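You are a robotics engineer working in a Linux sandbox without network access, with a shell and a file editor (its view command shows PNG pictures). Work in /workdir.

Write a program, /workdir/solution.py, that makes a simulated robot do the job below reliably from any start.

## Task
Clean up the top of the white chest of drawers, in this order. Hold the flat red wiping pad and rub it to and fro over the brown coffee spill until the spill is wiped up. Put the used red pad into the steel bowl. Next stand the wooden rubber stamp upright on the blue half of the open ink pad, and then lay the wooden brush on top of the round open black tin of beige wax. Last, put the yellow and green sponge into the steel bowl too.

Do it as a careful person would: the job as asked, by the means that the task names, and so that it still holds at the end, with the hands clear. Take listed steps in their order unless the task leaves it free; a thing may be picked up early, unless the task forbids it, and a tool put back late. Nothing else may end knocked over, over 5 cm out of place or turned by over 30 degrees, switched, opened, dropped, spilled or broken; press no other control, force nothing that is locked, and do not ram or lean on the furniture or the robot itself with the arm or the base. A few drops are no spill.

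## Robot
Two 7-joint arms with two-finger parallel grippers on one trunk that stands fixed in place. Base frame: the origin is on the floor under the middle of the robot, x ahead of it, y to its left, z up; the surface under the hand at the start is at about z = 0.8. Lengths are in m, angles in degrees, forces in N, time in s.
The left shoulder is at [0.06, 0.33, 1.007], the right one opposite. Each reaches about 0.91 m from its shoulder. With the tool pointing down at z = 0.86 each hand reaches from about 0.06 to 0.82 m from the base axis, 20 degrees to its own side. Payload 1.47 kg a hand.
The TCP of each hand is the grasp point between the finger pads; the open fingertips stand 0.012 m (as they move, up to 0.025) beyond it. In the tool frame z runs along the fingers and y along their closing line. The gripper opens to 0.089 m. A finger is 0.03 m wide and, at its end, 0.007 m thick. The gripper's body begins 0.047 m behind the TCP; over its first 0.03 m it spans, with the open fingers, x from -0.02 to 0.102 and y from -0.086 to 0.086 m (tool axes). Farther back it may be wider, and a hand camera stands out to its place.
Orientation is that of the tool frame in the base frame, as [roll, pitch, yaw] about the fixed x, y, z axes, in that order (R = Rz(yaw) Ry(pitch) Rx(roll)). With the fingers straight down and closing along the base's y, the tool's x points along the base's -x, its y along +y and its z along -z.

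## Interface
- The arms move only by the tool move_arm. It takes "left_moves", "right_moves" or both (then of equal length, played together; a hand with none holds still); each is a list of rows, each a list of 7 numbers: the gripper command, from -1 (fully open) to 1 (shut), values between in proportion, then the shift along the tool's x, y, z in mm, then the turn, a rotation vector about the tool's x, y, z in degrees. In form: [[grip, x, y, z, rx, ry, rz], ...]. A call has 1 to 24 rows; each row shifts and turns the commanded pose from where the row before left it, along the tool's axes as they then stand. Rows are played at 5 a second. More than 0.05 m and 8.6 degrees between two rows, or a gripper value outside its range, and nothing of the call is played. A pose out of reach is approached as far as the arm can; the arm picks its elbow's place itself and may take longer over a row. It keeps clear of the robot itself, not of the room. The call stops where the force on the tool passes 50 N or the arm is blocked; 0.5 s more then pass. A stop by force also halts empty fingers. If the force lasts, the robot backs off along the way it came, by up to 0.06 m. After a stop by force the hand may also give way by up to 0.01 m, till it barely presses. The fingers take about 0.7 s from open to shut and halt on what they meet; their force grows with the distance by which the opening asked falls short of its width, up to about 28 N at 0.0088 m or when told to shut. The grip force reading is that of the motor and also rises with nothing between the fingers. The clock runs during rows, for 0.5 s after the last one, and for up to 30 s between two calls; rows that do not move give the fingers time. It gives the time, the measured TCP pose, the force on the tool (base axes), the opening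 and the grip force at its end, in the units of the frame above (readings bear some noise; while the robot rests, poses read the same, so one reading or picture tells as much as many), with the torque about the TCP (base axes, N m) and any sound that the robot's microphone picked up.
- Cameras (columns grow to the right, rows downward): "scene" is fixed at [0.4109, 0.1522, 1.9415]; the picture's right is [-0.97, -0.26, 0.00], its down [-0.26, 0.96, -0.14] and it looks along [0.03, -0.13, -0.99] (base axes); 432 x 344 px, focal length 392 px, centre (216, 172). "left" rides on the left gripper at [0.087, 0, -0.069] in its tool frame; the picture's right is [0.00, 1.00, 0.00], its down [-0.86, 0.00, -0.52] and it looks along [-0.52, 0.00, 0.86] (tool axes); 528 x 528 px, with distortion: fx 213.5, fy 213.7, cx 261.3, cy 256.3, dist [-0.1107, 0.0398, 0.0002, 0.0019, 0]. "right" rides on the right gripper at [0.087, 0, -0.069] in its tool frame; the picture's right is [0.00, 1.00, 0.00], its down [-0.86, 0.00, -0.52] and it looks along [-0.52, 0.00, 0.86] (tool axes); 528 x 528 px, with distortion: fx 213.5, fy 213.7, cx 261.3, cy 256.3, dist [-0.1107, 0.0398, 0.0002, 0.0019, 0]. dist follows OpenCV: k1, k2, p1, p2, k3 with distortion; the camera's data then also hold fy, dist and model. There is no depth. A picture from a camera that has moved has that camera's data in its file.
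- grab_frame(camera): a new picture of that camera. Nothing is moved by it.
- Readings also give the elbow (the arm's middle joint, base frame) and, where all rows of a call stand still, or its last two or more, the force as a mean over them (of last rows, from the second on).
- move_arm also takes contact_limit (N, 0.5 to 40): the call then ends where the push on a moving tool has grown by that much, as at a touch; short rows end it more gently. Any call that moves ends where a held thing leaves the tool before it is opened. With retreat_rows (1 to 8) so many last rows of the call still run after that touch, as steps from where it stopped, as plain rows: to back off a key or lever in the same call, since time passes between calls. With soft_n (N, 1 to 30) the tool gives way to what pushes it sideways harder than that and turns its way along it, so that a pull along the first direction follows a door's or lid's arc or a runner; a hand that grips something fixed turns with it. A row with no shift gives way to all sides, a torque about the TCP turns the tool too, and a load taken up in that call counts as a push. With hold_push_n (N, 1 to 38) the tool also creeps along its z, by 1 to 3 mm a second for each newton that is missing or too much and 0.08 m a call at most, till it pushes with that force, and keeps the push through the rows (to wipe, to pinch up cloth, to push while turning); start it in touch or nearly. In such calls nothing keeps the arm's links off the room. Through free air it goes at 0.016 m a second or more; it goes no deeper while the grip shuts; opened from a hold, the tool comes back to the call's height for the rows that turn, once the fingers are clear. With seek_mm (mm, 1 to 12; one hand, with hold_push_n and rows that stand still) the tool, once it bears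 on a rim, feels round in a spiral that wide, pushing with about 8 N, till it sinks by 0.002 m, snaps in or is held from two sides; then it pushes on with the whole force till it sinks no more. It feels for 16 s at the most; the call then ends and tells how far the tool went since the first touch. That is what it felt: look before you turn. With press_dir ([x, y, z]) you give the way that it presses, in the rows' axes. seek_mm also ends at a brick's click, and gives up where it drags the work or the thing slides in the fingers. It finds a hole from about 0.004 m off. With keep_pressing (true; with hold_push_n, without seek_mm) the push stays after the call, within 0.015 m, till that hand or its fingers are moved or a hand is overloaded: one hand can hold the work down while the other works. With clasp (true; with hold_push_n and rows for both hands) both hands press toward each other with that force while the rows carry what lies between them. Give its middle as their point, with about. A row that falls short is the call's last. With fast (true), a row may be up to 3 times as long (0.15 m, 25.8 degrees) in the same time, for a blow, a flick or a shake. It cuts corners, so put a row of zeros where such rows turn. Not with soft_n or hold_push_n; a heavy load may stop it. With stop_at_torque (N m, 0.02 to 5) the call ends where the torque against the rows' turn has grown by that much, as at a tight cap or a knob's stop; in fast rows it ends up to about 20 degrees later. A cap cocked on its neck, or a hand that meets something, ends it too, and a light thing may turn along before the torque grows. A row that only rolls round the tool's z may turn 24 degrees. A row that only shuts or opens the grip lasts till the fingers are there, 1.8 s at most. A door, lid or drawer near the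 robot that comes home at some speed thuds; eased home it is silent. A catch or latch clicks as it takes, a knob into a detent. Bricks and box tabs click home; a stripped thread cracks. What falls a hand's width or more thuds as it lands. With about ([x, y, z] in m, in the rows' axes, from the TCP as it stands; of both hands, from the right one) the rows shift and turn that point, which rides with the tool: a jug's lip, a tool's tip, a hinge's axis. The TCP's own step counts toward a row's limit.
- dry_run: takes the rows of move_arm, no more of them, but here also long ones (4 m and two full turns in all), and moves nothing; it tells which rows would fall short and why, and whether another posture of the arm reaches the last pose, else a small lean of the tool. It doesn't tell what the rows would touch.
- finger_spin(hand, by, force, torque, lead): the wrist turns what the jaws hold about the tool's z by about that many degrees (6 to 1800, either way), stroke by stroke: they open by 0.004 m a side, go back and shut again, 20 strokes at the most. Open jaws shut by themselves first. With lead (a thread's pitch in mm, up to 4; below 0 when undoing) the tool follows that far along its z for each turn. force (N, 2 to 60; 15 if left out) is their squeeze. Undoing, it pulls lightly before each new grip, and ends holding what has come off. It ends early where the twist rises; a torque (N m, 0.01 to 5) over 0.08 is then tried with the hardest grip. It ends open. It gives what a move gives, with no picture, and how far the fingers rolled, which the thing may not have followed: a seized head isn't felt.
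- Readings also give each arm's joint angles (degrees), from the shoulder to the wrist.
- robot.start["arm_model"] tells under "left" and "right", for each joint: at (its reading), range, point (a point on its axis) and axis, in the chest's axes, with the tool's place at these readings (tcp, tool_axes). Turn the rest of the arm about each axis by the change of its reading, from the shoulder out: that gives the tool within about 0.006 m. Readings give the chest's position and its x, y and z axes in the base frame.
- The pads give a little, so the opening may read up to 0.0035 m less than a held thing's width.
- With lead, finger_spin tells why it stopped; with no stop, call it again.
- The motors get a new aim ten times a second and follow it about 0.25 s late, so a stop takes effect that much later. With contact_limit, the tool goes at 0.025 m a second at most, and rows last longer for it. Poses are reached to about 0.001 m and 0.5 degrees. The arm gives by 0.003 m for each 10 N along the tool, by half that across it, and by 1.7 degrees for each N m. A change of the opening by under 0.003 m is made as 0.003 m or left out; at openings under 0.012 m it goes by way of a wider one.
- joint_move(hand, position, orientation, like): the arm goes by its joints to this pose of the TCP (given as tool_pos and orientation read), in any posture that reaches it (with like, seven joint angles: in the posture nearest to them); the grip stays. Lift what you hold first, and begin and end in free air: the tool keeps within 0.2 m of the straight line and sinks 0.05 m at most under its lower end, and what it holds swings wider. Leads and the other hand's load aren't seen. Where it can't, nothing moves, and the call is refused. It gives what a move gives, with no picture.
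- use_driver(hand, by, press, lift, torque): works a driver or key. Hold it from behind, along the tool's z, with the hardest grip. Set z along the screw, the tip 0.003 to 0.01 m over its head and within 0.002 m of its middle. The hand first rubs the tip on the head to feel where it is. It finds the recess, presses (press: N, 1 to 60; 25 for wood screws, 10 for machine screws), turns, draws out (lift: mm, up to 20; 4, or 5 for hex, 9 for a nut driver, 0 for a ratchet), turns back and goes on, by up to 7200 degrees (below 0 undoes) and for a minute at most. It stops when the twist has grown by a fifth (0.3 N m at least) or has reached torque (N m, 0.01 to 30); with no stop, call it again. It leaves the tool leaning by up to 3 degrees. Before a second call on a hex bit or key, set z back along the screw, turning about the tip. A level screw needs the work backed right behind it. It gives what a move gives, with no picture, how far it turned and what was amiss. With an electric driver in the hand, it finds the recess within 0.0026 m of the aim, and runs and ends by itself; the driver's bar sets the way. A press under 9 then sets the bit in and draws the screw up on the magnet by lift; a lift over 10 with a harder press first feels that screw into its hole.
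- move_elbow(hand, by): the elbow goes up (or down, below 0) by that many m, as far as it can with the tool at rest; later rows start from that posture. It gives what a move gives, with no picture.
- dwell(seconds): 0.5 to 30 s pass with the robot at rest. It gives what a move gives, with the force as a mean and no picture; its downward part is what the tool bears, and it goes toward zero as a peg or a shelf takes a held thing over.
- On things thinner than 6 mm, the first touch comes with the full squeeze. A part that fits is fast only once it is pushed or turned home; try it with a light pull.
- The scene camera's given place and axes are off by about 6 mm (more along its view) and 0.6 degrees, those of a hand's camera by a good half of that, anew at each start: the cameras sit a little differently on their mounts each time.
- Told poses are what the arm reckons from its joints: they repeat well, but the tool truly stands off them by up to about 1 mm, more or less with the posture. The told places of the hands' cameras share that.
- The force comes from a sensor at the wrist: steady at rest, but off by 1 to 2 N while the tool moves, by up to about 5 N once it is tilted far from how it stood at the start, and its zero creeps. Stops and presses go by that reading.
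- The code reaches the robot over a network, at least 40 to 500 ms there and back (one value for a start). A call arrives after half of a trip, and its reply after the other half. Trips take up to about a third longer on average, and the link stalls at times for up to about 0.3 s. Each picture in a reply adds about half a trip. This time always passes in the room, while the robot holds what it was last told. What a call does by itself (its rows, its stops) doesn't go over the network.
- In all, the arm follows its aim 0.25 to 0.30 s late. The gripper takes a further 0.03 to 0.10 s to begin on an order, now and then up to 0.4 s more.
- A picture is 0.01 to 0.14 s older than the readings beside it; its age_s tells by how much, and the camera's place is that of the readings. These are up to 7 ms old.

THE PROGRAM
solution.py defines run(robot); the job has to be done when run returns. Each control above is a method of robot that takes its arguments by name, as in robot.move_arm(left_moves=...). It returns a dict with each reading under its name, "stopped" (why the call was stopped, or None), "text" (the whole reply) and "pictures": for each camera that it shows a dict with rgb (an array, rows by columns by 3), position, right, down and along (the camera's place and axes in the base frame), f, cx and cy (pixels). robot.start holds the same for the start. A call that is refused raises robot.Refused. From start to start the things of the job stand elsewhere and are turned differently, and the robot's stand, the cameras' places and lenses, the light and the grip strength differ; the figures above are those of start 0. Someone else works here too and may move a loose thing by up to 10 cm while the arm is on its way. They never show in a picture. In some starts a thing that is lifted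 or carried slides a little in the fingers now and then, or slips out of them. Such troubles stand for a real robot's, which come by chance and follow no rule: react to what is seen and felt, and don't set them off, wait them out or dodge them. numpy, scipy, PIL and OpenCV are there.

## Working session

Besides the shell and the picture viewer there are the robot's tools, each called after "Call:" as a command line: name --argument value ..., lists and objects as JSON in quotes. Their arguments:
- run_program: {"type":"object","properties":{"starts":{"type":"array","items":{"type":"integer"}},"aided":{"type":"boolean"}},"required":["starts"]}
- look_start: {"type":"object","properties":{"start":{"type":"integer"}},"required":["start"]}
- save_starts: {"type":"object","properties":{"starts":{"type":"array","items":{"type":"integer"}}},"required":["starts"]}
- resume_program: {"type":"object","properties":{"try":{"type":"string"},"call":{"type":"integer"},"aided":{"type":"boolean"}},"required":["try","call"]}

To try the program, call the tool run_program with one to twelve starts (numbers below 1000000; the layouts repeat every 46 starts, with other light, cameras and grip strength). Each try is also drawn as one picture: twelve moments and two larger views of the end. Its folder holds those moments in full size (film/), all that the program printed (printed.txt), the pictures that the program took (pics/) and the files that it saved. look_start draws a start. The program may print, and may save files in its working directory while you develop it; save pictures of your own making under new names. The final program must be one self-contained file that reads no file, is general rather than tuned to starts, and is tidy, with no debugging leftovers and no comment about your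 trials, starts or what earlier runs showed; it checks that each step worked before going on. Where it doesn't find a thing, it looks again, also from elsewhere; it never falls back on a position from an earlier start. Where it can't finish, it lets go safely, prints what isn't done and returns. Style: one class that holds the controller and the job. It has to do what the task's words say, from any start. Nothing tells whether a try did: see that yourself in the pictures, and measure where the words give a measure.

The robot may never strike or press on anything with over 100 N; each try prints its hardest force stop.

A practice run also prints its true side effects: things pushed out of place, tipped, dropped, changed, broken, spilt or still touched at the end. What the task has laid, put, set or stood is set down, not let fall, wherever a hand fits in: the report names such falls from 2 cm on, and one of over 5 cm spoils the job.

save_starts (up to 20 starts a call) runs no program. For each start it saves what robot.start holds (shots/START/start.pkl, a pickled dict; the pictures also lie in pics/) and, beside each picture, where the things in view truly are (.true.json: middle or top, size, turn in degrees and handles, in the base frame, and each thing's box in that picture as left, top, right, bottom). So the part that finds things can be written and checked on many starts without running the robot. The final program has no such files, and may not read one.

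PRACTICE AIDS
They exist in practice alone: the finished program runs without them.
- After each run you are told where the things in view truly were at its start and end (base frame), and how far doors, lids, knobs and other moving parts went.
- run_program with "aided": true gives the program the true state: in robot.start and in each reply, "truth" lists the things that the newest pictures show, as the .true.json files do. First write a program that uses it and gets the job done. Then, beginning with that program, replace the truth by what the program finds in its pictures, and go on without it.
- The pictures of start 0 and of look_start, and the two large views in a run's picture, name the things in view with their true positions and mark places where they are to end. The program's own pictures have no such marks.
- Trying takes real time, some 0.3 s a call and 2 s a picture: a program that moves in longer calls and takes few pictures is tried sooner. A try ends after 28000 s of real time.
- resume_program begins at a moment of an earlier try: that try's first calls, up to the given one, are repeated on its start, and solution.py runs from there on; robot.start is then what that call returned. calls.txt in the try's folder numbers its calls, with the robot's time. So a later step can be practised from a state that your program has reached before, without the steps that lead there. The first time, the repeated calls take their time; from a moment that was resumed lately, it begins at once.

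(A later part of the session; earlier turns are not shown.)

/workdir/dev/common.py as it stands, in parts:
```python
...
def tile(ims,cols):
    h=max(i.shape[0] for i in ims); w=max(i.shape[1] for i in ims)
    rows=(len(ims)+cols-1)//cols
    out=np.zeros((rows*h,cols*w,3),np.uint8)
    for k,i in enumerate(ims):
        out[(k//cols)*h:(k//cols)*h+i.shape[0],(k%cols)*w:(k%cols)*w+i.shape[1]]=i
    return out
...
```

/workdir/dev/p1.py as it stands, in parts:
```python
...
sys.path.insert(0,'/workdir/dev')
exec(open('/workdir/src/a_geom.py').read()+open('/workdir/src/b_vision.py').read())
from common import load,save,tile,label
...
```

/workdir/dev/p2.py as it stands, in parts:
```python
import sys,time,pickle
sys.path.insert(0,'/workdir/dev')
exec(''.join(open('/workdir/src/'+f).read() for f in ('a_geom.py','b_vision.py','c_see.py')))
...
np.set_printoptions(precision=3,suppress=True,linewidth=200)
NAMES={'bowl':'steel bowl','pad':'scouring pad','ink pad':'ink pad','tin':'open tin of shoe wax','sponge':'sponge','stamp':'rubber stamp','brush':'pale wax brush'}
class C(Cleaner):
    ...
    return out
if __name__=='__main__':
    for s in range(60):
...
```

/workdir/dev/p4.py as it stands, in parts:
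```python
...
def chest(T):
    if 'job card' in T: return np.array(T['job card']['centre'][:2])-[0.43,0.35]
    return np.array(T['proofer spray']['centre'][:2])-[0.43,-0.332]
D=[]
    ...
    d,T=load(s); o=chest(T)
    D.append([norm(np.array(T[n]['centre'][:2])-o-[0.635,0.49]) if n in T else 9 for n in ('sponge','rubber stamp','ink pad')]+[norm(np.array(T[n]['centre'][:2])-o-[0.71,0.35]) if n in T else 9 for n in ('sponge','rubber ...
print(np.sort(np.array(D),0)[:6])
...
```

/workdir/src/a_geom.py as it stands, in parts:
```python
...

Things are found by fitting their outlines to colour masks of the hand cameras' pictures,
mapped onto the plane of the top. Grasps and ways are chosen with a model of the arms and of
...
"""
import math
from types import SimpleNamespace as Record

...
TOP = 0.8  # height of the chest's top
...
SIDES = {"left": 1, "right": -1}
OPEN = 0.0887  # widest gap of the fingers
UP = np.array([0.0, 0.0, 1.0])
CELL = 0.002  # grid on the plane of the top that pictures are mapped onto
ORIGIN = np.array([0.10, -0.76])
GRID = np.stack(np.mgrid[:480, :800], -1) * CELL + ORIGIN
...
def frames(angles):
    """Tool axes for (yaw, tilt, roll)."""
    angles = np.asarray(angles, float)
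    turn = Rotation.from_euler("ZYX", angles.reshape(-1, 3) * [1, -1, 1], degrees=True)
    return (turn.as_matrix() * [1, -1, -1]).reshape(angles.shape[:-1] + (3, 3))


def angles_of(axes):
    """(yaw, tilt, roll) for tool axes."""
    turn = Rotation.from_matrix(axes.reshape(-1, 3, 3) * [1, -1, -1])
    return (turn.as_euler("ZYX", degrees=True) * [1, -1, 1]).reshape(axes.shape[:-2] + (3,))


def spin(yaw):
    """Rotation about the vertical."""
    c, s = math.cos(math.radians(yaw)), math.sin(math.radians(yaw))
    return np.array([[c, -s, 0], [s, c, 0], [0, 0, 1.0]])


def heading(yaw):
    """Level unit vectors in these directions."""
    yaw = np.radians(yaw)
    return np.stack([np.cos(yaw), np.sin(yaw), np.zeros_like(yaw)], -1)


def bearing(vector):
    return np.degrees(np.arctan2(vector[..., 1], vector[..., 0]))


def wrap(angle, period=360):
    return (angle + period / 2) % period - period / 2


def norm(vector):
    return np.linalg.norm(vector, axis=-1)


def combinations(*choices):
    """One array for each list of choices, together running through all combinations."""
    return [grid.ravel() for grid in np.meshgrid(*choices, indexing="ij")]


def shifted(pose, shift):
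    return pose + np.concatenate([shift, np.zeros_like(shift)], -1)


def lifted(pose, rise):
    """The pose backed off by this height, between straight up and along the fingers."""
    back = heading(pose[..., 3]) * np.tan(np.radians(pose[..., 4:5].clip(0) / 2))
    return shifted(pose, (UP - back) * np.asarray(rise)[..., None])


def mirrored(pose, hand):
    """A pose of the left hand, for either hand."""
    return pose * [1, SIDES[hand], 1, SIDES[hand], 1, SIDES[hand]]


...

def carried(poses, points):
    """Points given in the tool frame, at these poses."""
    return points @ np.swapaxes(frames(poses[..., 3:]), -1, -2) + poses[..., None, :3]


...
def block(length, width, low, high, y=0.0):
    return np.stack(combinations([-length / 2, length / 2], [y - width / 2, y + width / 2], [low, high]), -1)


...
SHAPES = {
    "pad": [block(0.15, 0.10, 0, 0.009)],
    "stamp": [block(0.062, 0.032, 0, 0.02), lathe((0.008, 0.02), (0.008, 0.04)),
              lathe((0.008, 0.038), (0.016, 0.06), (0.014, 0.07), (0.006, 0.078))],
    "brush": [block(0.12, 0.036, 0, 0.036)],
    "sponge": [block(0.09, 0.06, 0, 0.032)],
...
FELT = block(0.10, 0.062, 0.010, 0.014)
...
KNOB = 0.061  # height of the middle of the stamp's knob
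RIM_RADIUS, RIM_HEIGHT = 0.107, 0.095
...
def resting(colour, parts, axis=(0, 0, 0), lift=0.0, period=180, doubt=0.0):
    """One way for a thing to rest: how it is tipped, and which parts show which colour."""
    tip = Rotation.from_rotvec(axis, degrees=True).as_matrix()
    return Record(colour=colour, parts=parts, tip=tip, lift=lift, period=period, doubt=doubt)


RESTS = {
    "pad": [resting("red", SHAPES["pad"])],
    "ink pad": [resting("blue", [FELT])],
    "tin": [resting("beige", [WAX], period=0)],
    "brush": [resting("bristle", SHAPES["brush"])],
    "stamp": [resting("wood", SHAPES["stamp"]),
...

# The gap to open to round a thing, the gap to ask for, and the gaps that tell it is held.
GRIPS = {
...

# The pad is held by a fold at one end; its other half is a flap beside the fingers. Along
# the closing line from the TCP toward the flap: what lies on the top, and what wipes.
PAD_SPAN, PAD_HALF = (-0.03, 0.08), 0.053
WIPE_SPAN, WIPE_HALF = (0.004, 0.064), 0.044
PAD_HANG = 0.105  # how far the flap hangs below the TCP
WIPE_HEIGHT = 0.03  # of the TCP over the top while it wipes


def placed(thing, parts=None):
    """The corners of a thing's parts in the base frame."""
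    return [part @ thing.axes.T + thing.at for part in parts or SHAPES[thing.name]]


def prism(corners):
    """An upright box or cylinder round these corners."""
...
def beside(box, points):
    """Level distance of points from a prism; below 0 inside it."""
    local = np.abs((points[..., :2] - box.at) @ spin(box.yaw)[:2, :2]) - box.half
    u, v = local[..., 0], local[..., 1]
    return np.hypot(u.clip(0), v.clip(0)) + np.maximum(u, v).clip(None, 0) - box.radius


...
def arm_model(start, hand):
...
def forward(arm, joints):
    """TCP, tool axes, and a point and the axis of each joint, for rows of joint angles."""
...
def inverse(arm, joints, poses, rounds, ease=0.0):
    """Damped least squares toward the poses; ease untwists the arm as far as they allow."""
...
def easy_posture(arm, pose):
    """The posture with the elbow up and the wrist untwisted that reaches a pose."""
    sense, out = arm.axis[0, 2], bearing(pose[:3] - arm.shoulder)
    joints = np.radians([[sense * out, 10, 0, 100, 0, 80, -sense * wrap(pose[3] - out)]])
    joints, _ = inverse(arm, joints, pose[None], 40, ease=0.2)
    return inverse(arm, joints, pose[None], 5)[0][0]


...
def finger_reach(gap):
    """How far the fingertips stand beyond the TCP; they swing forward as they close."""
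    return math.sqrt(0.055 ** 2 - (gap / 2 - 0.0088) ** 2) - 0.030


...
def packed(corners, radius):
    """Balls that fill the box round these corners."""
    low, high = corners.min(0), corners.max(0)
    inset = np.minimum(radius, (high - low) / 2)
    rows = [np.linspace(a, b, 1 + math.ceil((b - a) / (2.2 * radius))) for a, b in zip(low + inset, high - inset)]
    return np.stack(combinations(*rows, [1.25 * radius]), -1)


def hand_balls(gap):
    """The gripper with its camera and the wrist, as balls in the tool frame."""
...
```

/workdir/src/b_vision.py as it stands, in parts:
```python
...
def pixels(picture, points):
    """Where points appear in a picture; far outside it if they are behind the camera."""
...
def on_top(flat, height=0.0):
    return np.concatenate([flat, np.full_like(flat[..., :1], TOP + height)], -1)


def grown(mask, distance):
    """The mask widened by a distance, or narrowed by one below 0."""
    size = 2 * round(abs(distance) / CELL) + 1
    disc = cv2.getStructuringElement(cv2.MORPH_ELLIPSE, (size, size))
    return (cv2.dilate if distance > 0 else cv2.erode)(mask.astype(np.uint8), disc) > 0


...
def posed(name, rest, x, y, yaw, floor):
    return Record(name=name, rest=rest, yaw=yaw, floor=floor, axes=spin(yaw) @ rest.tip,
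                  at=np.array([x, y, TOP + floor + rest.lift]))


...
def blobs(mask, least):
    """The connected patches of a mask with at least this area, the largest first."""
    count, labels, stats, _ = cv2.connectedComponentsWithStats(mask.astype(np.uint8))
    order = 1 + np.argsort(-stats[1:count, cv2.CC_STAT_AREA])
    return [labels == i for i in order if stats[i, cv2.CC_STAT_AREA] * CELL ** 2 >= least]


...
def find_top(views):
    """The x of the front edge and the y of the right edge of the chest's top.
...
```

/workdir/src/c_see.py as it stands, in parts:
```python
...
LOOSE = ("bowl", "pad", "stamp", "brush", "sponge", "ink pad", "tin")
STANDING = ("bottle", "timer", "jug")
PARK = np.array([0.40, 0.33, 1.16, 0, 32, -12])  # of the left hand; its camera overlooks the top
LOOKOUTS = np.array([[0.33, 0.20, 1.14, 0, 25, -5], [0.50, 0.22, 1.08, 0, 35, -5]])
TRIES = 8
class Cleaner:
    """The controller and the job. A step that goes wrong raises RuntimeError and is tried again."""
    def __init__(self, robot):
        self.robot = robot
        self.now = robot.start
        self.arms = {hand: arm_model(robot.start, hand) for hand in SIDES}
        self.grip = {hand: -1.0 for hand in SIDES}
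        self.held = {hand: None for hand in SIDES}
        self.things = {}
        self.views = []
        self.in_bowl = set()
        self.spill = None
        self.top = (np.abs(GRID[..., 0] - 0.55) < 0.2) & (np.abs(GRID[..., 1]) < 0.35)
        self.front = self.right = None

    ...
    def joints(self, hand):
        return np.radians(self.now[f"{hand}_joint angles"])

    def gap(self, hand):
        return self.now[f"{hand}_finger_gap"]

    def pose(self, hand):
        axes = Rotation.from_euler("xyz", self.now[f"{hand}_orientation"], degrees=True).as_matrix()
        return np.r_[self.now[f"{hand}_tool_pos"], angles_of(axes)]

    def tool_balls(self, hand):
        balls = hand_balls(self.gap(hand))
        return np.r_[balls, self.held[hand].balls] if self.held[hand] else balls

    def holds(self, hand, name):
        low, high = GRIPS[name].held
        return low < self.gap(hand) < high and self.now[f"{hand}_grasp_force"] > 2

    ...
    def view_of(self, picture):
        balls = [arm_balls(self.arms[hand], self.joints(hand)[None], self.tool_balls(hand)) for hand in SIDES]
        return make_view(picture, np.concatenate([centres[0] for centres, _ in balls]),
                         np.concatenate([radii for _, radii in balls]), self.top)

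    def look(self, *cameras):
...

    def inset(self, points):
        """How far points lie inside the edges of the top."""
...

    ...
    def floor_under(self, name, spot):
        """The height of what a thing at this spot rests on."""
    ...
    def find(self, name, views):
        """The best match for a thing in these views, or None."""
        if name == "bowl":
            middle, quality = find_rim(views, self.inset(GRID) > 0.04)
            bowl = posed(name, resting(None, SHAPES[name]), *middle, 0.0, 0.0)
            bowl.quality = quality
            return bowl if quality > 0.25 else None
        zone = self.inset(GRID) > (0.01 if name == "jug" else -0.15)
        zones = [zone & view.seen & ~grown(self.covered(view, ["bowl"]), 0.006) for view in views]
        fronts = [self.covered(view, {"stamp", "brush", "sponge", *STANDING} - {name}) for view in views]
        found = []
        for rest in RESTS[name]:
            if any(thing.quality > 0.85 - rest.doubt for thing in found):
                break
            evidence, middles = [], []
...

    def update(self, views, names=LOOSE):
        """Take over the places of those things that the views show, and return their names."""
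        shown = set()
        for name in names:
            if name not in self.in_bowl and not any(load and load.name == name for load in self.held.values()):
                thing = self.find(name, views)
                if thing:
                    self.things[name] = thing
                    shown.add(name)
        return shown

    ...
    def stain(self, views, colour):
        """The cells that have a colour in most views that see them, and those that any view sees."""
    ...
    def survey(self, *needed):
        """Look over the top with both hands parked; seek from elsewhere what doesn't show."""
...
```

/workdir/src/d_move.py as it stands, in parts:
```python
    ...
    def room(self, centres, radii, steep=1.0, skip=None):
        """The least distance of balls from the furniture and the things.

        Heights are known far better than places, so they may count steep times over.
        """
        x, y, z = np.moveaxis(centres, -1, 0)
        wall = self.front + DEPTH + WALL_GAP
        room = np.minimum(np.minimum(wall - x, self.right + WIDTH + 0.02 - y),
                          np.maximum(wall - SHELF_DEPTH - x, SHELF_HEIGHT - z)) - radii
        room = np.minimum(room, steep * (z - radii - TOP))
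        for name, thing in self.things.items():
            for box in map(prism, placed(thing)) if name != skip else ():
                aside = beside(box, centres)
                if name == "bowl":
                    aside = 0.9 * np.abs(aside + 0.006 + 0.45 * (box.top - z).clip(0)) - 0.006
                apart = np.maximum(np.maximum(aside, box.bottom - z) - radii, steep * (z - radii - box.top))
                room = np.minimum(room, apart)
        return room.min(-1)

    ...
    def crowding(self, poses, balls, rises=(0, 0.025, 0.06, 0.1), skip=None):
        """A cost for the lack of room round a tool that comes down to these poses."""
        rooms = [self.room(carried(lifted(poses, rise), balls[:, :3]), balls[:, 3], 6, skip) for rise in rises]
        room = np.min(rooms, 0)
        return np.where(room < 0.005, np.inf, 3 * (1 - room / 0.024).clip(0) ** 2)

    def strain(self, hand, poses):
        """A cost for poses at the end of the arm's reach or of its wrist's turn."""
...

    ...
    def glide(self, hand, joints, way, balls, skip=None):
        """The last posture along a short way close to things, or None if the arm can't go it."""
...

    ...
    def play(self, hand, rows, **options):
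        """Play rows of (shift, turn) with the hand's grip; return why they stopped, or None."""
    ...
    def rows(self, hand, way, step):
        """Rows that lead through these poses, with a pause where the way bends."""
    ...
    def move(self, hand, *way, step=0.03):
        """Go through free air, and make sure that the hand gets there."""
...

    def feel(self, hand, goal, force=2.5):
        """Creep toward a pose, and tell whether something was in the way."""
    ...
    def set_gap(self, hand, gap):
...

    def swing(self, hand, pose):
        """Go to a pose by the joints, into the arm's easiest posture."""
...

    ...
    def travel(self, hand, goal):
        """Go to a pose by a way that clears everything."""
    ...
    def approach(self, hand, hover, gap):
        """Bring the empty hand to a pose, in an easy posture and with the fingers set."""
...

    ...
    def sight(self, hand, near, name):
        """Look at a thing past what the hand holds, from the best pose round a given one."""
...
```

```bash
cd /workdir && cat > src/e_plan.py <<'EOF'

    # ------------------------------------------------------------ choosing grasps and releases

    def grasps(self, thing):
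        """Poses to grip a thing in, and a cost for each."""
        if thing.name == "pad":
            return self.pinches(thing)
        centre = thing.at + thing.axes @ UP * (KNOB - 0.003 if thing.name == "stamp" else 0.016)
        if thing.name == "stamp" and thing.rest is RESTS["stamp"][0]:
            yaw, tilt = combinations(np.arange(0, 360, 15), [0, 15, 30, 42])
            along = np.zeros(len(yaw))
        elif thing.name == "stamp":
            yaw = bearing(thing.axes @ UP) + np.array([180, 180, 180, 180, 0, 0])
            tilt, along = np.array([45, 55, 62, 30, -25, -15]), np.zeros(6)
        else:
            ends = 0.03 if thing.name == "brush" else 0.016
            turn, tilt, along = combinations([0, 180], [0, 15, 28, 40, 50], np.linspace(-ends, ends, 5))
            yaw, centre = thing.yaw + turn, np.concatenate(placed(thing)).mean(0)
        points = centre + heading(yaw) * along[:, None]
        lean = np.radians(np.abs(tilt))
        points[:, 2] = np.maximum(points[:, 2], TOP + thing.floor + 0.004 + 0.0243 * np.cos(lean) + 0.015 * np.sin(lean))
        return np.c_[points, yaw, tilt, 0 * yaw], 0.5 * lean ** 2 + 700 * along ** 2

    def pinches(self, pad):
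        """Poses with one fingertip on the top beyond an end of the pad and the other on the pad."""
        end, side, across = combinations([0, 180], [-1, 1], [0, -0.012, 0.012, -0.024, 0.024])
        out, sideways = heading(pad.yaw + end), heading(pad.yaw + end + 90)
        points = pad.at + 0.0355 * out + across[:, None] * sideways + 0.021 * UP
        poses = np.c_[points, pad.yaw + end + 90 * side, 0 * side, 3 * side]
        backed = np.minimum(self.inset(points + 0.05 * out), self.inset(points - 0.05 * out))
        return poses, np.where(backed < 0.004, np.inf, 60 * np.abs(across) + 30 * (0.02 - backed).clip(0))

    def loads(self, thing, grasps):
        """Where a thing is in the tool frame after these grasps.

        The pad's origin is then in its fold, level with the TCP, and its x points to the flap.
        """
        at, axes = np.tile(thing.at, (len(grasps), 1)), np.tile(thing.axes, (len(grasps), 1, 1))
        if thing.name == "pad":
            flap = grasps[:, 3] + 90 * np.sign(grasps[:, 5])
            axes, grasps = attitudes(flap), grasps * [1, 1, 1, 1, 1, 0]
            at = grasps[:, :3] + axes[..., 1] * ((at - grasps[:, :3]) * axes[..., 1]).sum(1, keepdims=True)
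        back = frames(grasps[:, 3:]).transpose(0, 2, 1)
        return (back @ (at - grasps[:, :3])[..., None])[..., 0], back @ axes

    def load(self, thing, grasp):
        """A thing as it is held after one grasp."""
        (at,), (axes,) = self.loads(thing, grasp[None])
        parts = [HANGING_PAD] if thing.name == "pad" else SHAPES[thing.name]
        balls = np.concatenate([packed(part, 0.008) for part in parts])
        balls[:, :3] = balls[:, :3] @ axes.T + at
        return Record(name=thing.name, at=at, axes=axes, balls=balls)

    def goal(self, name):
        """The poses that a thing may end its step in, and a cost for each."""
        target = self.things[TARGETS[name]]
        if name == "stamp":
            turn, slide = combinations(np.arange(0, 360, 15), [0, -0.012, 0.012])
            at, axes = target.at + 0.014 * UP + slide[:, None] * target.axes[:, 0], attitudes(target.yaw + turn)
            cost = 1.2 * np.abs(heading(turn)[:, 1]) + 30 * np.abs(slide)
        elif name == "brush":
            yaw, roll, nearer = combinations(np.arange(0, 360, 10), [0, -11, 11, -22, 22], [0, 0.007, 0.014])
            at = target.at + np.c_[-nearer, 0 * yaw, 0.018 + 0.018 * np.abs(heading(roll)[:, 1])]
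            axes, cost = attitudes(yaw, 0, roll), (roll / 16) ** 2 + 50 * nearer
            corners = SHAPES[name][0] @ axes.transpose(0, 2, 1) + at[:, None]
            cost += crowded(self.room(corners, 0.0, 6, target.name))
        elif name == "sponge":
            yaw, pitch, nearer = combinations(np.arange(0, 360, 15), [0, -15, 15, -30, 30], [0, 0.012, 0.024])
            at = target.at + np.c_[-nearer, 0 * yaw, 0.022 + 0.03 * np.abs(heading(pitch)[:, 1])]
            axes, cost = attitudes(yaw, pitch), 0.4 * (pitch / 30) ** 2 + 30 * nearer
        else:
            yaw, roll = combinations(np.arange(0, 360, 15), [0, -15, 15, -28, 28])
            at, axes = target.at - 0.02 * heading(yaw) + 0.052 * UP, attitudes(yaw, 0, roll)
            cost = 0.4 * (roll / 30) ** 2
        return Record(at=at, axes=axes, cost=cost, target=target.name)

    def free_spots(self, name, near):
        """Poses on the bare top to put a thing down in for a while, and a cost for each."""
        spots = on_top(GRID[::12, ::12][self.inset(GRID[::12, ::12]) > 0.08])
        apart = [beside(prism(part), spots) for other in self.things.values() if other.name != name
                 for part in placed(other)]
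        if self.spill is not None and self.spill.any():
            apart.append(beside(prism(on_top(GRID[self.spill])), spots) - 0.03)
        spare = np.min(apart, 0) - norm(np.concatenate(SHAPES[name])[:, :2]).max()
        cost = 4 * norm(spots[:, :2] - near) + 40 * (0.05 - spare).clip(0) + np.where(spare < 0.012, np.inf, 0)
        spot, yaw = combinations(np.argsort(cost)[:12], np.arange(0, 360, 30))
        at = spots[spot] + (WIPE_HEIGHT * UP - 0.025 * heading(yaw)) * (name == "pad")
        return Record(at=at, axes=attitudes(yaw), cost=cost[spot], target=None)

    def releases(self, hand, name, at, axes, goal, costs):
        """Pairs of a load's index and a pose that brings that load to the goal, the best first."""
        tools = goal.axes @ axes[:, None].transpose(0, 1, 3, 2)
        poses = np.concatenate([goal.at - (tools @ at[:, None, :, None])[..., 0], angles_of(tools)], -1).reshape(-1, 6)
        costs = (costs[:, None] + goal.cost).ravel() + self.strain(hand, poses)
        costs[(np.abs(poses[:, 4]) > 70) | (np.abs(poses[:, 5]) > 35)] = np.inf
        balls = hand_balls(GRIPS[name].release)
        for cost, i in cheapest(costs, lambda some: self.crowding(poses[some], balls, skip=name)):
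            yield cost, hand, i // len(goal.cost), poses[i]

    def hover(self, pose, name=None):
        """Where the hand waits over a pose, empty or with this thing."""
        clear = {None: TOP + 0.125, "pad": TOP + RIM_HEIGHT + PAD_HANG + 0.015, "sponge": TOP + RIM_HEIGHT + 0.06}
        if name and beside(prism(placed(self.things["bowl"])[0]), pose[:3]) > 0:
            clear = {"pad": TOP + PAD_HANG + 0.02}
        return lifted(pose, max(clear.get(name, 0) - pose[2], 0.035))

    def deliverable(self, hand, joints, start, release, load):
        """Whether the arm can bring a load from a pose to its release."""
        hover, balls = self.hover(release, load.name), hand_balls(GRIPS[load.name].release)
        route = self.route(hand, joints, start, hover, np.r_[balls, load.balls], True)
        return route is not None and self.glide(hand, route.joints, [hover, release], balls) is not None

    def plan(self, name, goal, hands, near=None):
        """The hand and grasp that best bring a thing to a goal, or None; near favours a pose."""
        thing = self.things[name]
        grasps, costs = self.grasps(thing)
        balls = hand_balls(GRIPS[name].open)
        costs = costs + self.crowding(grasps, balls, skip=name)
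        if near is not None:
            costs += 1.5 * (np.abs(wrap(grasps[:, 3:] - near[3:])).sum(1) / 40).clip(0, 1)
        at, axes = self.loads(thing, grasps)
        options = [self.releases(hand, name, at, axes, goal, costs + self.strain(hand, grasps)) for hand in hands]
        tried, lifts = Counter(), {}
        with self.without(name):
            for _, hand, i, release in heapq.merge(*options, key=lambda option: option[0]):
                hover, lift = self.hover(grasps[i]), self.hover(grasps[i], name)
                if (hand, i) not in lifts:
                    joints = easy_posture(self.arms[hand], hover)
                    lifts[hand, i] = self.glide(hand, joints, [hover, grasps[i], lift], balls)
                if lifts[hand, i] is not None and tried[hand, i] < 2:
                    if self.deliverable(hand, lifts[hand, i], lift, release, self.load(thing, grasps[i])):
                        return Record(hand=hand, grasp=grasps[i], release=release)
                    tried[hand, i] += 1
                    if sum(tried.values()) > 30:
                        break
        return None

    @contextmanager
    def without(self, name):
        """Leave a thing out of the room for a while."""
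        thing = self.things.pop(name)
        yield
        self.things[name] = thing

    def release_pose(self, hand, goal, near=None):
        """The best pose to let go of the hand's load in; near favours a pose."""
        load, pose = self.held[hand], self.pose(hand)
        tools = angles_of(goal.axes @ load.axes.T)
        turn = np.abs(wrap(tools - (pose if near is None else near)[3:])).sum(1)
        goal = Record(at=goal.at, axes=goal.axes, cost=goal.cost + (turn / 600 if near is None else (turn / 30).clip(0, 1)))
        options = self.releases(hand, load.name, load.at[None], load.axes[None], goal, np.zeros(1))
        for *_, release in itertools.islice(options, 0, 60, 2):
            if self.deliverable(hand, self.joints(hand), pose, release, load):
                return release
        raise RuntimeError(f"no way to set the {load.name} down")

    def stroke(self, hand, dirty):
        """The two ends of the stroke that best wipes these cells, and the cells that it covers."""
        load, cells = self.held[hand], GRID[dirty]
        taken = np.zeros(GRID.shape[:2], bool)
        for thing in self.things.values():
            for part in placed(thing):
                taken |= beside(prism(part), GRID) < 0
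        spare = cv2.distanceTransform((~taken).astype(np.uint8), cv2.DIST_L2, 5) * CELL
        footprint = np.stack(combinations(np.linspace(*PAD_SPAN, 12), np.linspace(-PAD_HALF, PAD_HALF, 11), [0]), -1)
        balls, options = hand_balls(self.gap(hand)), []
        for yaw in range(0, 360, 15):
            axes = spin(yaw)
            along, across = (cells @ axes[:2, :2]).T
            stops = np.arange(along.min() - WIPE_SPAN[1] + 0.02, along.max() - WIPE_SPAN[0] - 0.01, 0.005)
            lanes = (across.min() + across.max()) / 2 + np.arange(-0.048, 0.049, 0.008)
            points = on_top(np.stack(np.meshgrid(stops, lanes), -1), WIPE_HEIGHT) @ axes.T
            tool = axes @ load.axes.T
            poses = np.concatenate([points - tool @ load.at, np.broadcast_to(angles_of(tool), points.shape)], -1)
            under = (((points[..., None, :] + footprint @ axes.T)[..., :2] - ORIGIN) / CELL).round().astype(int)
            room = spare[under[..., 0].clip(0, spare.shape[0] - 1), under[..., 1].clip(0, spare.shape[1] - 1)].min(-1)
            cost = np.where((room > 0.004) & (self.inset(points) > 0.03), self.strain(hand, poses), np.inf)
            cost += 0.6 * (1 - room / 0.015).clip(0)
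            clear = np.isfinite(cost)
            if clear.any():
                cost[clear] += self.crowding(poses[clear], balls, (0, 0.04)) / 3
            for lane, row, costs in zip(lanes, poses, cost):
                free = max(np.split(np.arange(len(stops)), np.flatnonzero(np.isinf(costs))), key=len)
                free = free[np.isfinite(costs[free])]
                if len(free) > 6:
                    rub = np.minimum(stops[free[-1]], along - WIPE_SPAN[0]) - np.maximum(stops[free[0]], along - WIPE_SPAN[1])
                    worth = (rub / 0.02).clip(0, 1) * ((WIPE_HALF + 0.004 - np.abs(across - lane)) / 0.012).clip(0, 1)
                    if worth.mean() > 0.05:
                        options.append((costs[free].max() - 8 * worth.mean(), row[free[0]], row[free[-1]], worth > 0.3))
        for _, near, far, covers in sorted(options, key=lambda option: option[0])[:40:2]:
            hover = self.over_stroke(near, far)
            route = self.route(hand, self.joints(hand), self.pose(hand), hover, self.tool_balls(hand), True)
            if route and self.glide(hand, route.joints, [hover, near, far], balls) is not None:
                covered = dirty.copy()
                covered[dirty] = covers
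                return near, far, covered
        raise RuntimeError("the pad can't get at the spill")

    def over_stroke(self, near, far):
        """Where the pad hangs before it is laid down at the near end of a stroke."""
        return shifted(near, 0.06 * heading(bearing(far - near)) + (PAD_HANG + 0.02 - WIPE_HEIGHT) * UP)
EOF
cat > src/f_job.py <<'EOF'

    # ------------------------------------------------------------ handling things

    def free_hands(self):
        return [hand for hand in SIDES if not self.held[hand]]

    def pick(self, name, goal, plan):
        """Take a thing as planned, following it if it has moved; return the hand that holds it."""
        hand = plan.hand
        for _ in range(4):
            aimed = plan.grasp
            self.approach(hand, self.hover(aimed), GRIPS[name].open)
            if name not in self.update(self.look(*SIDES)):
                raise RuntimeError(f"the {name} isn't where it was")
            plan = self.plan(name, goal(), [hand], near=aimed)
            if not plan:
                raise RuntimeError(f"the {name} is no longer to be had with the {hand} hand")
            if alike(plan.grasp, aimed):
                break
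        thing, grasp = self.things[name], plan.grasp
        self.move(hand, self.hover(grasp), lifted(grasp, 0.045))
        if name == "pad":
            self.pinch(hand, grasp)
        elif self.feel(hand, grasp) and self.pose(hand)[2] > grasp[2] + 0.005:
            raise RuntimeError(f"a finger met something beside the {name}")
        else:
            self.set_gap(hand, GRIPS[name].shut)
        if not self.holds(hand, name):
            raise RuntimeError(f"the grip missed the {name}")
        self.held[hand] = self.load(self.things.pop(name), grasp)
        self.move(hand, self.hover(grasp, thing.name), step=0.015)
        return hand

    def pinch(self, hand, grasp):
        """Gather an end of the pad into a fold between the fingers, pressing on the top."""
        if not self.feel(hand, lifted(grasp, -0.018), 3) or self.pose(hand)[2] > grasp[2] + 0.01:
            raise RuntimeError("the fingers didn't come down on the pad")
        self.play(hand, np.zeros((2, 6)), hold_push_n=4)
        self.grip[hand] = 1.0
        self.play(hand, np.zeros((3, 6)), hold_push_n=4)

    def put(self, hand, goal):
        """Set the hand's load down at a goal, following its target if that has moved."""
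        name, target = self.held[hand].name, goal().target
        release = self.release_pose(hand, goal())
        for _ in range(4):
            if target:
                self.sight(hand, self.hover(release, name), target)
                release = self.release_pose(hand, goal(), near=release)
            self.travel(hand, self.hover(release, name))
            before = goal().at[0]
            self.update(self.look(*SIDES), [target] if target else LOOSE, surely=True)
            if norm(goal().at[0] - before) < 0.015:
                break
            release = self.release_pose(hand, goal())
        self.lower(hand, release, target == "bowl")
        self.let_go(hand)

    def lower(self, hand, release, into_bowl):
        """Bring the load down until it rests."""
        load = self.held[hand]
        if load.name == "pad":
            flap = frames(release[3:]) @ load.axes[:, 0]
            self.move(hand, shifted(release, 0.04 * flap + 0.055 * UP), step=0.015)
            self.feel(hand, release, 4)
            return
        self.move(hand, lifted(release, 0.035), step=0.015)
        if not self.feel(hand, lifted(release, -0.016 if into_bowl else -0.007)) and not into_bowl:
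            self.move(hand, self.hover(release, load.name))
            raise RuntimeError(f"nothing bears the {load.name} there")

    def let_go(self, hand):
        """Open the fingers and take them away from the load."""
        load, pose = self.held[hand], self.pose(hand)
        self.held[hand] = None
        self.set_gap(hand, GRIPS[load.name].release)
        if load.name == "pad":
            self.shed(hand, pose)
        self.move(hand, lifted(pose, 0.03), self.hover(lifted(pose, 0.03)), step=0.015)

    def shed(self, hand, pose):
        """Make sure that the fold of the pad doesn't stay wedged between the open fingers."""
        marks = np.stack(combinations([-0.04, -0.03, -0.02, -0.01], [-0.015, 0, 0.015], [0.0]), -1)
        for _ in range(4):
            self.move(hand, lifted(pose, 0.06), step=0.015)
            picture = self.robot.grab_frame(camera=hand)["pictures"][hand]
            u, v = pixels(picture, carried(self.pose(hand), marks))
            red, green, _ = picture["rgb"][v.astype(int), u.astype(int)].astype(float).T
            if (red > 1.35 * green).mean() < 0.6:
                return
            self.feel(hand, pose, 4)
            self.play(hand, np.outer([1, -1, -1, 1] * 2, [0, 0, 0, 0, 0, 8]))

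    def bring(self, name):
        """Take a thing to its target, or to where that is easier, by way of the bare top."""
        goals = (lambda: self.goal(name), lambda: self.free_spots(name, np.array([self.front + 0.17, 0.0])))
        for goal in goals:
            plan = self.plan(name, goal(), self.free_hands())
            if plan:
                return self.put(self.pick(name, goal, plan), goal)
        self.shove(name, [heading(180.0 + turn) * 0.07 for turn in (0, -25, 25, -50, 50)])

    def shove(self, name, shifts):
        """Slide a thing by the first of these shifts that has room, with shut fingers on it."""
        hand = None
        for _ in range(4):
            before = self.things[name].at
            hand, start, shift = self.plan_shove(name, shifts, [hand] if hand else self.free_hands())
            self.approach(hand, self.hover(start), 0.0)
            if name not in self.update(self.look(*SIDES)):
                raise RuntimeError(f"the {name} isn't where it was")
            if norm(self.things[name].at - before) < 0.015:
                break
        start = shifted(start, self.things[name].at - before)
        self.move(hand, lifted(start, 0.015))
        if not self.feel(hand, lifted(start, -0.012)):
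            raise RuntimeError(f"the fingers missed the {name}")
        down = (frames(start[3:]).T @ -UP).tolist()
        self.play(hand, np.zeros((2, 6)), hold_push_n=6, press_dir=down)
        self.play(hand, self.rows(hand, [shifted(self.pose(hand), shift)], 0.005), hold_push_n=6, press_dir=down)
        self.things[name].at = self.things[name].at + shift
        self.move(hand, self.hover(self.pose(hand)), step=0.015)
        return shift

    def plan_shove(self, name, shifts, hands):
        """The hand, the pose to press on a thing in, and the shift to slide it by."""
        thing, balls = self.things[name], hand_balls(0.0)
        corners = placed(thing)[-1]
        point = np.r_[corners.mean(0)[:2], corners[:, 2].max()]
        body = np.concatenate([packed(part, 0.004) for part in SHAPES[name]])[:, :3] @ thing.axes.T + thing.at
        body[:, 2] = body[:, 2].clip(TOP + 0.004)
        yaw, tilt = combinations(np.arange(0, 360, 15), [0, 15, 30, 45])
        angles = np.c_[yaw, tilt, 0 * yaw]
        tips = frames(angles) @ [0, 0, finger_reach(0.0)]
        poses = np.c_[point - tips + UP * 0.015 * heading(tilt)[:, 1:2], angles]
        with self.without(name):
            least = min(self.room(body, 0.004, 1e6), 0.008) - 0.002
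            for shift in shifts:
                if self.room(body + shift, 0.004, 1e6) < least or self.inset(point + shift) < 0.04:
                    continue
                ends = shifted(poses, np.tile(shift, (len(poses), 1)))
                cost = 2 * np.radians(tilt) ** 2 + self.crowding(poses, balls) + self.crowding(ends, balls)
                options = [(c, hand, i) for hand in hands for i, c in enumerate(cost + self.strain(hand, poses))]
                for c, hand, i in sorted(options)[:8]:
                    way = [self.hover(poses[i]), poses[i], ends[i], self.hover(ends[i])]
                    if c < np.inf and self.glide(hand, easy_posture(self.arms[hand], way[0]), way, balls) is not None:
                        self.things[name] = thing
                        return hand, poses[i], shift
        raise RuntimeError(f"no way to get at the {name}")

    def recover(self):
        """After a mishap, set down what the hands hold and take them clear."""
        for hand in SIDES:
            pose, load = self.pose(hand), self.held[hand]
            if load:
                try:
                    self.put(hand, lambda: self.free_spots(load.name, pose[:2]))
                except (RuntimeError, self.robot.Refused):
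                    if self.held[hand]:
                        self.feel(hand, np.r_[self.pose(hand)[:2], TOP + 0.015, self.pose(hand)[3:]])
                        self.let_go(hand)
            elif pose[2] < TOP + 0.12:
                if self.gap(hand) > 0.002:
                    self.set_gap(hand, min(max(self.gap(hand) + 0.015, OPEN * (1 - self.grip[hand]) / 2), OPEN))
                self.play(hand, self.rows(hand, [self.hover(pose)], 0.015))

    # ------------------------------------------------------------ the steps

    def note_spill(self, views):
        """Add the coffee that these views show to what has to be wiped."""
        wet, _ = self.stain(views, "brown")
        patches = blobs(grown(grown(wet, -0.004), 0.004), 0.0003)
        if self.spill is None and patches:
            self.spill = self.dirty = patches[0]
        elif self.spill is not None:
            fresh = wet & grown(self.spill, 0.05) & ~grown(self.spill, 0.004)
            fresh = grown(grown(fresh, -0.002), 0.002)
            self.spill, self.dirty = self.spill | fresh, self.dirty | fresh

    def clear_spill(self):
        """Move one thing that would be in the pad's way off the spill; tell if there was one."""
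        cells = on_top(GRID[self.dirty])
        for name in ("stamp", "brush", "sponge", "ink pad"):
            boxes = [prism(part) for part in placed(self.things[name])] if name in self.things else []
            apart = min((beside(box, cells).min() for box in boxes), default=1)
            if apart < 0.014 and self.moved[name] < 3:
                self.moved[name] += 1
                if name == "ink pad":
                    shifts = heading(np.arange(0, 360, 15.0)) * 0.024
                    gains = [min(beside(box, cells - shift).min() for box in boxes) for shift in shifts]
                    self.displaced += self.shove(name, shifts[np.argsort(gains)[:-9:-1]])
                    return True
                goal = functools.partial(self.free_spots, name, self.things[name].at[:2])
                plan = self.plan(name, goal(), self.free_hands())
                if plan:
                    self.put(self.pick(name, goal, plan), goal)
                    return True
        return False

    def wipe(self, hand):
        """Rub the pad to and fro until all of the spill has been covered and none of it shows."""
        for _ in range(TRIES):
            near, far, covered = self.stroke(hand, self.dirty)
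            hover = self.over_stroke(near, far)
            self.travel(hand, hover)
            self.move(hand, shifted(hover, -0.035 * UP), shifted(near, 0.01 * UP), step=0.01)
            self.play(hand, np.zeros((2, 6)), hold_push_n=6)
            for _ in range(3):
                near[2] = far[2] = self.pose(hand)[2]
                if self.play(hand, self.rows(hand, [far, near], 0.02), hold_push_n=6):
                    raise RuntimeError("the pad ran into something")
            self.move(hand, np.r_[near[:2], hover[2:]], step=0.015)
            self.dirty = (self.dirty & ~covered) | self.residue(hand)
            if self.dirty.sum() * CELL ** 2 < SPECK:
                self.dirty = None
                return
        raise RuntimeError("some of the spill is left")

    def residue(self, hand):
        """The coffee that still shows where the spill was."""
        views = self.look(*SIDES)
        self.update(views, surely=True)
        wet, known = self.stain(views, "brown")
        if known[self.spill].mean() < 0.9:
            self.move(hand, shifted(self.pose(hand), np.array([0, 0.1 * SIDES[hand], 0.04])))
            wet, known = self.stain(views + self.look(*SIDES), "brown")
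        return wet & grown(self.spill, 0.02)

    def use_pad(self):
        """Wipe up what is left of the spill and put the pad into the bowl."""
        if not self.wiped():
            self.note_spill(self.views)
            if self.spill is None:
                self.note_spill(self.look("scene"))
            if self.spill is None:
                raise RuntimeError("can't find the spill")
            if self.clear_spill():
                return
        goal = functools.partial(self.goal, "pad")
        plan = self.plan("pad", goal(), self.free_hands())
        if not plan:
            self.shove("pad", [heading(turn) * 0.04 for turn in (45.0, 0, 90, -45, 135, -90, 180)])
            return
        hand = self.pick("pad", goal, plan)
        if not self.wiped():
            self.wipe(hand)
        self.put(hand, goal)

    def wiped(self):
        return self.spill is not None and self.dirty is None

    def done(self, name):
        """Whether a thing was last seen where its step wants it."""
        if TARGETS[name] == "bowl":
            return name in self.in_bowl
        thing, target = self.things.get(name), self.things.get(TARGETS[name])
        if not thing or not target:
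            return False
        if name == "stamp":
            return thing.rest is RESTS[name][0] and beside(prism(placed(target, [FELT])[0]), thing.at) < -0.014
        return norm((thing.at - target.at)[:2]) < 0.026

    def step(self, name):
        """Work on the step of one thing until the cameras show it done, or the tries run out."""
        for _ in range(TRIES):
            try:
                self.survey(name, TARGETS[name])
                if self.done(name):
                    return
                if name == "pad":
                    self.use_pad()
                elif norm(self.displaced) > 0.03:
                    self.displaced += self.shove("ink pad", [-self.displaced])
                else:
                    self.bring(name)
            except (RuntimeError, self.robot.Refused) as trouble:
                print(f"{name}: {trouble}")
                with suppress(RuntimeError, self.robot.Refused):
                    self.recover()

    def begin(self):
        """Find the top of the chest and all that is on it, from the start and from the side."""
        views = [self.view_of(self.now["pictures"][hand]) for hand in SIDES]
        for hand in SIDES:
            self.swing(hand, mirrored(PARK, hand))
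        views += self.look(*SIDES)
        self.front, self.right = find_top(views)
        self.top = self.inset(GRID) > 0
        self.update(views, LOOSE[:1] + STANDING + LOOSE[1:])
        self.note_spill(views)

    def work(self):
        self.begin()
        for _ in range(2):
            for name in TARGETS:
                if not self.done(name):
                    self.step(name)
        undone = [f"the {name} isn't at the {target}" for name, target in TARGETS.items() if not self.done(name)]
        if not self.wiped():
            undone.insert(0, "the spill isn't wiped up")
        print("Not done: " + "; ".join(undone) if undone else "All done.")


def run(robot):
    Cleaner(robot).work()
EOF
python3 - <<'EOF'
import re
p='/workdir/src/a_geom.py'; s=open(p).read()
s=s.replace('''import math
from types''','''import functools
import heapq
import itertools
import math
from collections import Counter
from contextlib import contextmanager, suppress
from types''')
s=s.replace('''def spin(yaw):''','''def attitudes(yaw, pitch=0, roll=0):
    """The axes of a thing, for arrays of angles."""
    angles = np.stack(np.broadcast_arrays(yaw, pitch, roll), -1)
    return Rotation.from_euler("ZYX", angles, degrees=True).as_matrix()


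def spin(yaw):''')
s=s.replace('''def carried(poses, points):''','''def alike(a, b):
    """Whether two poses differ by little."""
    return norm(a[:3] - b[:3]) < 0.02 and np.abs(wrap(a[3:] - b[3:])).max() < 20


def crowded(room):
    """A cost for the lack of room."""
    return np.where(room < 0.005, np.inf, 3 * (1 - room / 0.024).clip(0) ** 2)


def cheapest(costs, surcharge):
    """Pairs of total cost and index, the lowest first; surcharges are worked out only as needed."""
    order, heap = np.argsort(costs)[:np.isfinite(costs).sum()], []
    for first in range(0, len(order), 300):
        some = order[first:first + 300]
        while heap and heap[0][0] <= costs[some[0]]:
            yield heapq.heappop(heap)
        for total, i in zip(costs[some] + surcharge(some), some):
            if total < np.inf:
                heapq.heappush(heap, (total, i))
    yield from sorted(heap)


def carried(poses, points):''')
a=s.index('# The gap to open to round'); b=s.index('# The pad is held by a fold')
s=s[:a]+'''# Finger gaps: round a thing, asked for to grip it, read while it is held, and to let it go.
GRIPS = {
    "pad": Record(open=OPEN, shut=0.0, held=(0.003, 0.03), release=OPEN),
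    "stamp": Record(open=0.064, shut=0.0, held=(0.022, 0.038), release=0.056),
    "brush": Record(open=0.064, shut=0.0, held=(0.028, 0.046), release=0.05),
    "sponge": Record(open=OPEN, shut=0.042, held=(0.02, 0.06), release=0.08),
}

'''+s[b:]
s=s.replace('''WIPE_HEIGHT = 0.03  # of the TCP over the top while it wipes
''','''HANGING_PAD = block(0.04, 0.1, -PAD_HANG, 0.0)
WIPE_HEIGHT = 0.03  # of the TCP over the top while it wipes
SPECK = 0.00004  # an area too small to tell from the grain of a picture
''')
open(p,'w').write(s)
p='/workdir/src/d_move.py'; s=open(p).read()
s=s.replace('''        rooms = [self.room(carried(lifted(poses, rise), balls[:, :3]), balls[:, 3], 6, skip) for rise in rises]
        room = np.min(rooms, 0)
        return np.where(room < 0.005, np.inf, 3 * (1 - room / 0.024).clip(0) ** 2)
''','''        cost = np.zeros(len(poses))
        for rise in rises:
            clear = cost < np.inf
            if clear.any():
                centres = carried(lifted(poses[clear], rise), balls[:, :3]).astype(np.float32)
                cost[clear] = np.maximum(cost[clear], crowded(self.room(centres, balls[:, 3], 6, skip)))
        return cost
''')
s=s.replace('''        for name, thing in self.things.items():
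            for box in map(prism, placed(thing)) if name != skip else ():
                aside = beside(box, centres)
''','''        extent = np.array([[x.min(), y.min()], [x.max(), y.max()]])
        for name, thing in self.things.items():
            if name == skip or norm(thing.at[:2] - thing.at[:2].clip(*extent)) > 0.22:
                continue
            for box in map(prism, placed(thing)):
                aside = beside(box, centres)
''')
open(p,'w').write(s)
p='/workdir/src/c_see.py'; s=open(p).read()
s=s.replace('''STANDING = ("bottle", "timer", "jug")
''','''STANDING = ("bottle", "timer", "jug")
TARGETS = {"pad": "bowl", "stamp": "ink pad", "brush": "tin", "sponge": "bowl"}  # in the job's order
''')
s=s.replace('''        self.spill = None
''','''        self.spill = self.dirty = None  # cells that the coffee covered, and that are yet to be wiped
        self.moved = Counter()  # how often things were moved off the spill
        self.displaced = np.zeros(3)  # and how far the ink pad was
''')
s=s.replace('''    def update(self, views, names=LOOSE):
        """Take over the places of those things that the views show, and return their names."""''','''    def update(self, views, names=LOOSE, surely=False):
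        """Take over the places of those things that the views show, and return their names."""''')
s=s.replace('''                if thing:
                    self.things[name] = thing
                    shown.add(name)''','''                if thing and not (surely and thing.shown < 0.6):
                    self.things[name] = thing
                    shown.add(name)''')
s=s.replace("            bowl.quality = quality\n","            bowl.quality, bowl.shown = quality, 1.0\n")
open(p,'w').write(s)
EOF
cat > build.sh <<'EOF'
#!/bin/sh
# usage: build.sh [extra files appended for practice]
cd /workdir && cat src/a_geom.py src/b_vision.py src/c_see.py src/d_move.py src/e_plan.py src/f_job.py "$@" > solution.py && python3 -m py_compile solution.py && wc -l solution.py
EOF
chmod +x build.sh; ./build.sh
```

```text
1460 solution.py
```

```bash
cd /workdir && python3 - <<'EOF'
p='/workdir/src/e_plan.py'; s=open(p).read()
s=s.replace('''        yield
        self.things[name] = thing
''','''        try:
            yield
        finally:
            self.things[name] = thing
''')
open(p,'w').write(s)
p='/workdir/src/f_job.py'; s=open(p).read()
s=s.replace('''                        self.things[name] = thing
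                        return hand, poses[i], shift''','''                        return hand, poses[i], shift''')
open(p,'w').write(s)
EOF
cat > dev/fake.py <<'EOF'
import sys,time,pickle,copy,os
os.environ['OMP_NUM_THREADS']='1'; os.environ['OPENBLAS_NUM_THREADS']='1'
sys.path.insert(0,'/workdir/dev')
SRC=''.join(open('/workdir/src/'+f).read() for f in ('a_geom.py','b_vision.py','c_see.py','d_move.py','e_plan.py','f_job.py'))
open('/tmp/sol_%d.py'%os.getpid(),'w').write(SRC)
exec(compile(SRC,'/tmp/sol_%d.py'%os.getpid(),'exec'))
cv2.setNumThreads(1)
from common import load,save,tile,label
np.set_printoptions(precision=3,suppress=True,linewidth=200)
NAMES={'bowl':'steel bowl','pad':'scouring pad','ink pad':'ink pad','tin':'open tin of shoe wax','sponge':'sponge','stamp':'rubber stamp','brush':'pale wax brush','bottle':'proofer spray','jug':'measuring jug','timer':'kitchen timer'}
def true_things(T):
    out={}
    for n,tn in NAMES.items():
        t=T.get(tn) or (T.get('dial') if n=='timer' else None)
        if not t: continue
        yaw=t.get('yaw',0)
        if 'corners' in t:
            k=np.array(t['corners']); e=max([k[1]-k[0],k[2]-k[1]],key=lambda v:norm(v[:2])); yaw=float(bearing(e))
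        if n=='brush': yaw-=90
        rest=RESTS[n][0] if n in RESTS else resting(None,SHAPES[n])
        out[n]=posed(n,rest,*t['centre'][:2],yaw,0.0); out[n].shown=1
    return out
class Robot:
    class Refused(Exception): pass
    def __init__(s,d):
        s.start=d; s.now={k:v for k,v in d.items() if k!='pictures'}; s.arms={h:arm_model(d,h) for h in SIDES}; s.t=0; s.calls=0; s.heldgap={h:0 for h in SIDES}; s.log=[]
    def set(s,h,q):
        tcp,ax,_,_=forward(s.arms[h],q[None]); s.now[h+'_joint angles']=np.degrees(q); s.now[h+'_tool_pos']=tcp[0]; s.now[h+'_orientation']=Rotation.from_matrix(ax[0]).as_euler('xyz',degrees=True)
    def move_arm(s,left_moves=None,right_moves=None,**kw):
        h='left' if left_moves else 'right'; rows=np.array(left_moves or right_moves)
        assert len(rows)<=24 and norm(rows[:,1:4]).max()<=50 and norm(rows[:,4:]).max()<=8.6 and np.abs(rows[:,0]).max()<=1,rows
        p=np.array(s.now[h+'_tool_pos']); R=Rotation.from_euler('xyz',s.now[h+'_orientation'],degrees=True).as_matrix(); q=np.radians(s.now[h+'_joint angles'])
        for r in rows:
            p=p+R@r[1:4]/1000; R=R@Rotation.from_rotvec(r[4:],degrees=True).as_matrix()
            q=inverse(s.arms[h],q[None],np.r_[p,angles_of(R)][None],4)[0][0]
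        s.set(h,q); s.now[h+'_finger_gap']=max(OPEN*(1-rows[-1,0])/2,s.heldgap[h]); s.now[h+'_grasp_force']=20; s.now['stopped']=None
        s.t+=0.2*len(rows)+0.8; s.calls+=1
        return dict(s.now)
    def joint_move(s,hand,position,orientation,like):
        s.set(hand,np.radians(like)); s.t+=3; s.calls+=1; return dict(s.now)
class Fake(Cleaner):
    def __init__(s,d,T,verbose=False):
        super().__init__(Robot(d)); s.world=true_things(T); s.T=T; s.notes=[]; s.verbose=verbose
    def note(s,t):
        s.notes.append(t)
        if s.verbose: print(t)
    def look(s,*c): return []
    def update(s,views,names=LOOSE,surely=False):
        shown={n for n in names if n in s.world}
        for n in shown: s.things[n]=copy.copy(s.world[n])
        return shown
    def begin(s):
        views=[s.view_of(s.now['pictures'][h]) for h in SIDES]
        for h in SIDES: s.swing(h,mirrored(PARK,h))
        off=np.array(s.T['job card']['centre'][:2])-[0.43,0.35]; s.front,s.right=0.34+off[0],-0.50+off[1]
        s.top=s.inset(GRID)>0; s.update([],LOOSE+STANDING)
        cells=norm((GRID-off-[0.51,0.05])/[0.037,0.037])<1; s.truespill=cells
        Cleaner.note_spill(s,views)
    def note_spill(s,v): pass
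    def residue(s,h): return np.zeros_like(s.spill)
    def shed(s,h,p): pass
    def holds(s,h,n):
        s.robot.heldgap[h]=s.now[h+'_finger_gap']={'pad':0.007,'stamp':0.031,'brush':0.036,'sponge':0.042}[n]; return True
    def feel(s,h,goal,force=2.5):
        touch=bool(s.held[h]) or s.gap(h)<0.002 or force==3
        s.play(h,s.rows(h,[lifted(goal,0.007) if touch else goal],0.005)); return touch
    def pick(s,name,goal,plan):
        s.note(f'{name} {plan.hand[0]} g{plan.grasp[3:].round()} r{plan.release[3:].round()}'.replace('. ',' ').replace('.]',']').replace('  ',' '))
        h=super().pick(name,goal,plan); del s.world[name]; return h
    def let_go(s,h):
        l=s.held[h]; p=s.pose(h); R=frames(p[3:]); at=p[:3]+R@l.at; s.robot.heldgap[h]=0
        if norm((at-s.world['bowl'].at)[:2])<0.06: s.in_bowl.add(l.name)
        else:
            t=posed(l.name,RESTS[l.name][0],*at[:2],float(bearing((R@l.axes)[:,0])),s.floor_under(l.name,at[:2])); t.shown=1; s.world[l.name]=t
        super().let_go(h)
    def shove(s,name,shifts):
        sh=super().shove(name,shifts); s.world[name].at=s.world[name].at+sh; s.note(f'SHOVE {name} {sh[:2]}'); return sh
    def stroke(s,h,d):
        r=super().stroke(h,d); s.note(f'stroke {r[0][3]:.0f} {norm(r[0][:3]-r[1][:3]):.2f} {r[2].sum()/d.sum():.2f}'); return r
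    def recover(s):
        import traceback
        s.note('TROUBLE '+str(sys.exc_info()[1])); 
        if s.verbose: traceback.print_exc()
        super().recover()
if __name__=='__main__':
    import io,contextlib
    starts=[int(a) for a in sys.argv[1:] if a!='v']
    for st in starts:
        d,T=load(st); c=Fake(d,T,'v' in sys.argv); t=time.time(); o=io.StringIO()
        if 'v' in sys.argv: c.work()
        else:
            with contextlib.redirect_stdout(o): c.work()
        print(st,f'cpu {time.time()-t:.0f} sim {c.robot.t:.0f} calls {c.robot.calls}',' | '.join(c.notes)[:700],o.getvalue().splitlines()[-1:],flush=True)
EOF
python3 - <<'EOF'
import sys; sys.path.insert(0,'/workdir/dev')
from common import *
for s in (0,1,2,3,4,5): 
    d,T=load(s); print(s,T['job card']['centre'],[k for k in T])
EOF
cd dev && timeout 500 python3 fake.py 0 v
```

```text
Traceback (most recent call last):
  File "<stdin>", line 4, in <module>
KeyError: 'job card'
Traceback (most recent call last):
  File "/workdir/dev/fake.py", line 90, in <module>
    if 'v' in sys.argv: c.work()
                        ~~~~~~^^
  File "/tmp/sol_2957.py", line 1449, in work
    self.begin()
    ~~~~~~~~~~^^
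  File "/workdir/dev/fake.py", line 55, in begin
    off=np.array(s.T['job card']['centre'][:2])-[0.43,0.35]; s.front,s.right=0.34+off[0],-0.50+off[1]
                 ~~~^^^^^^^^^^^^
KeyError: 'job card'
```

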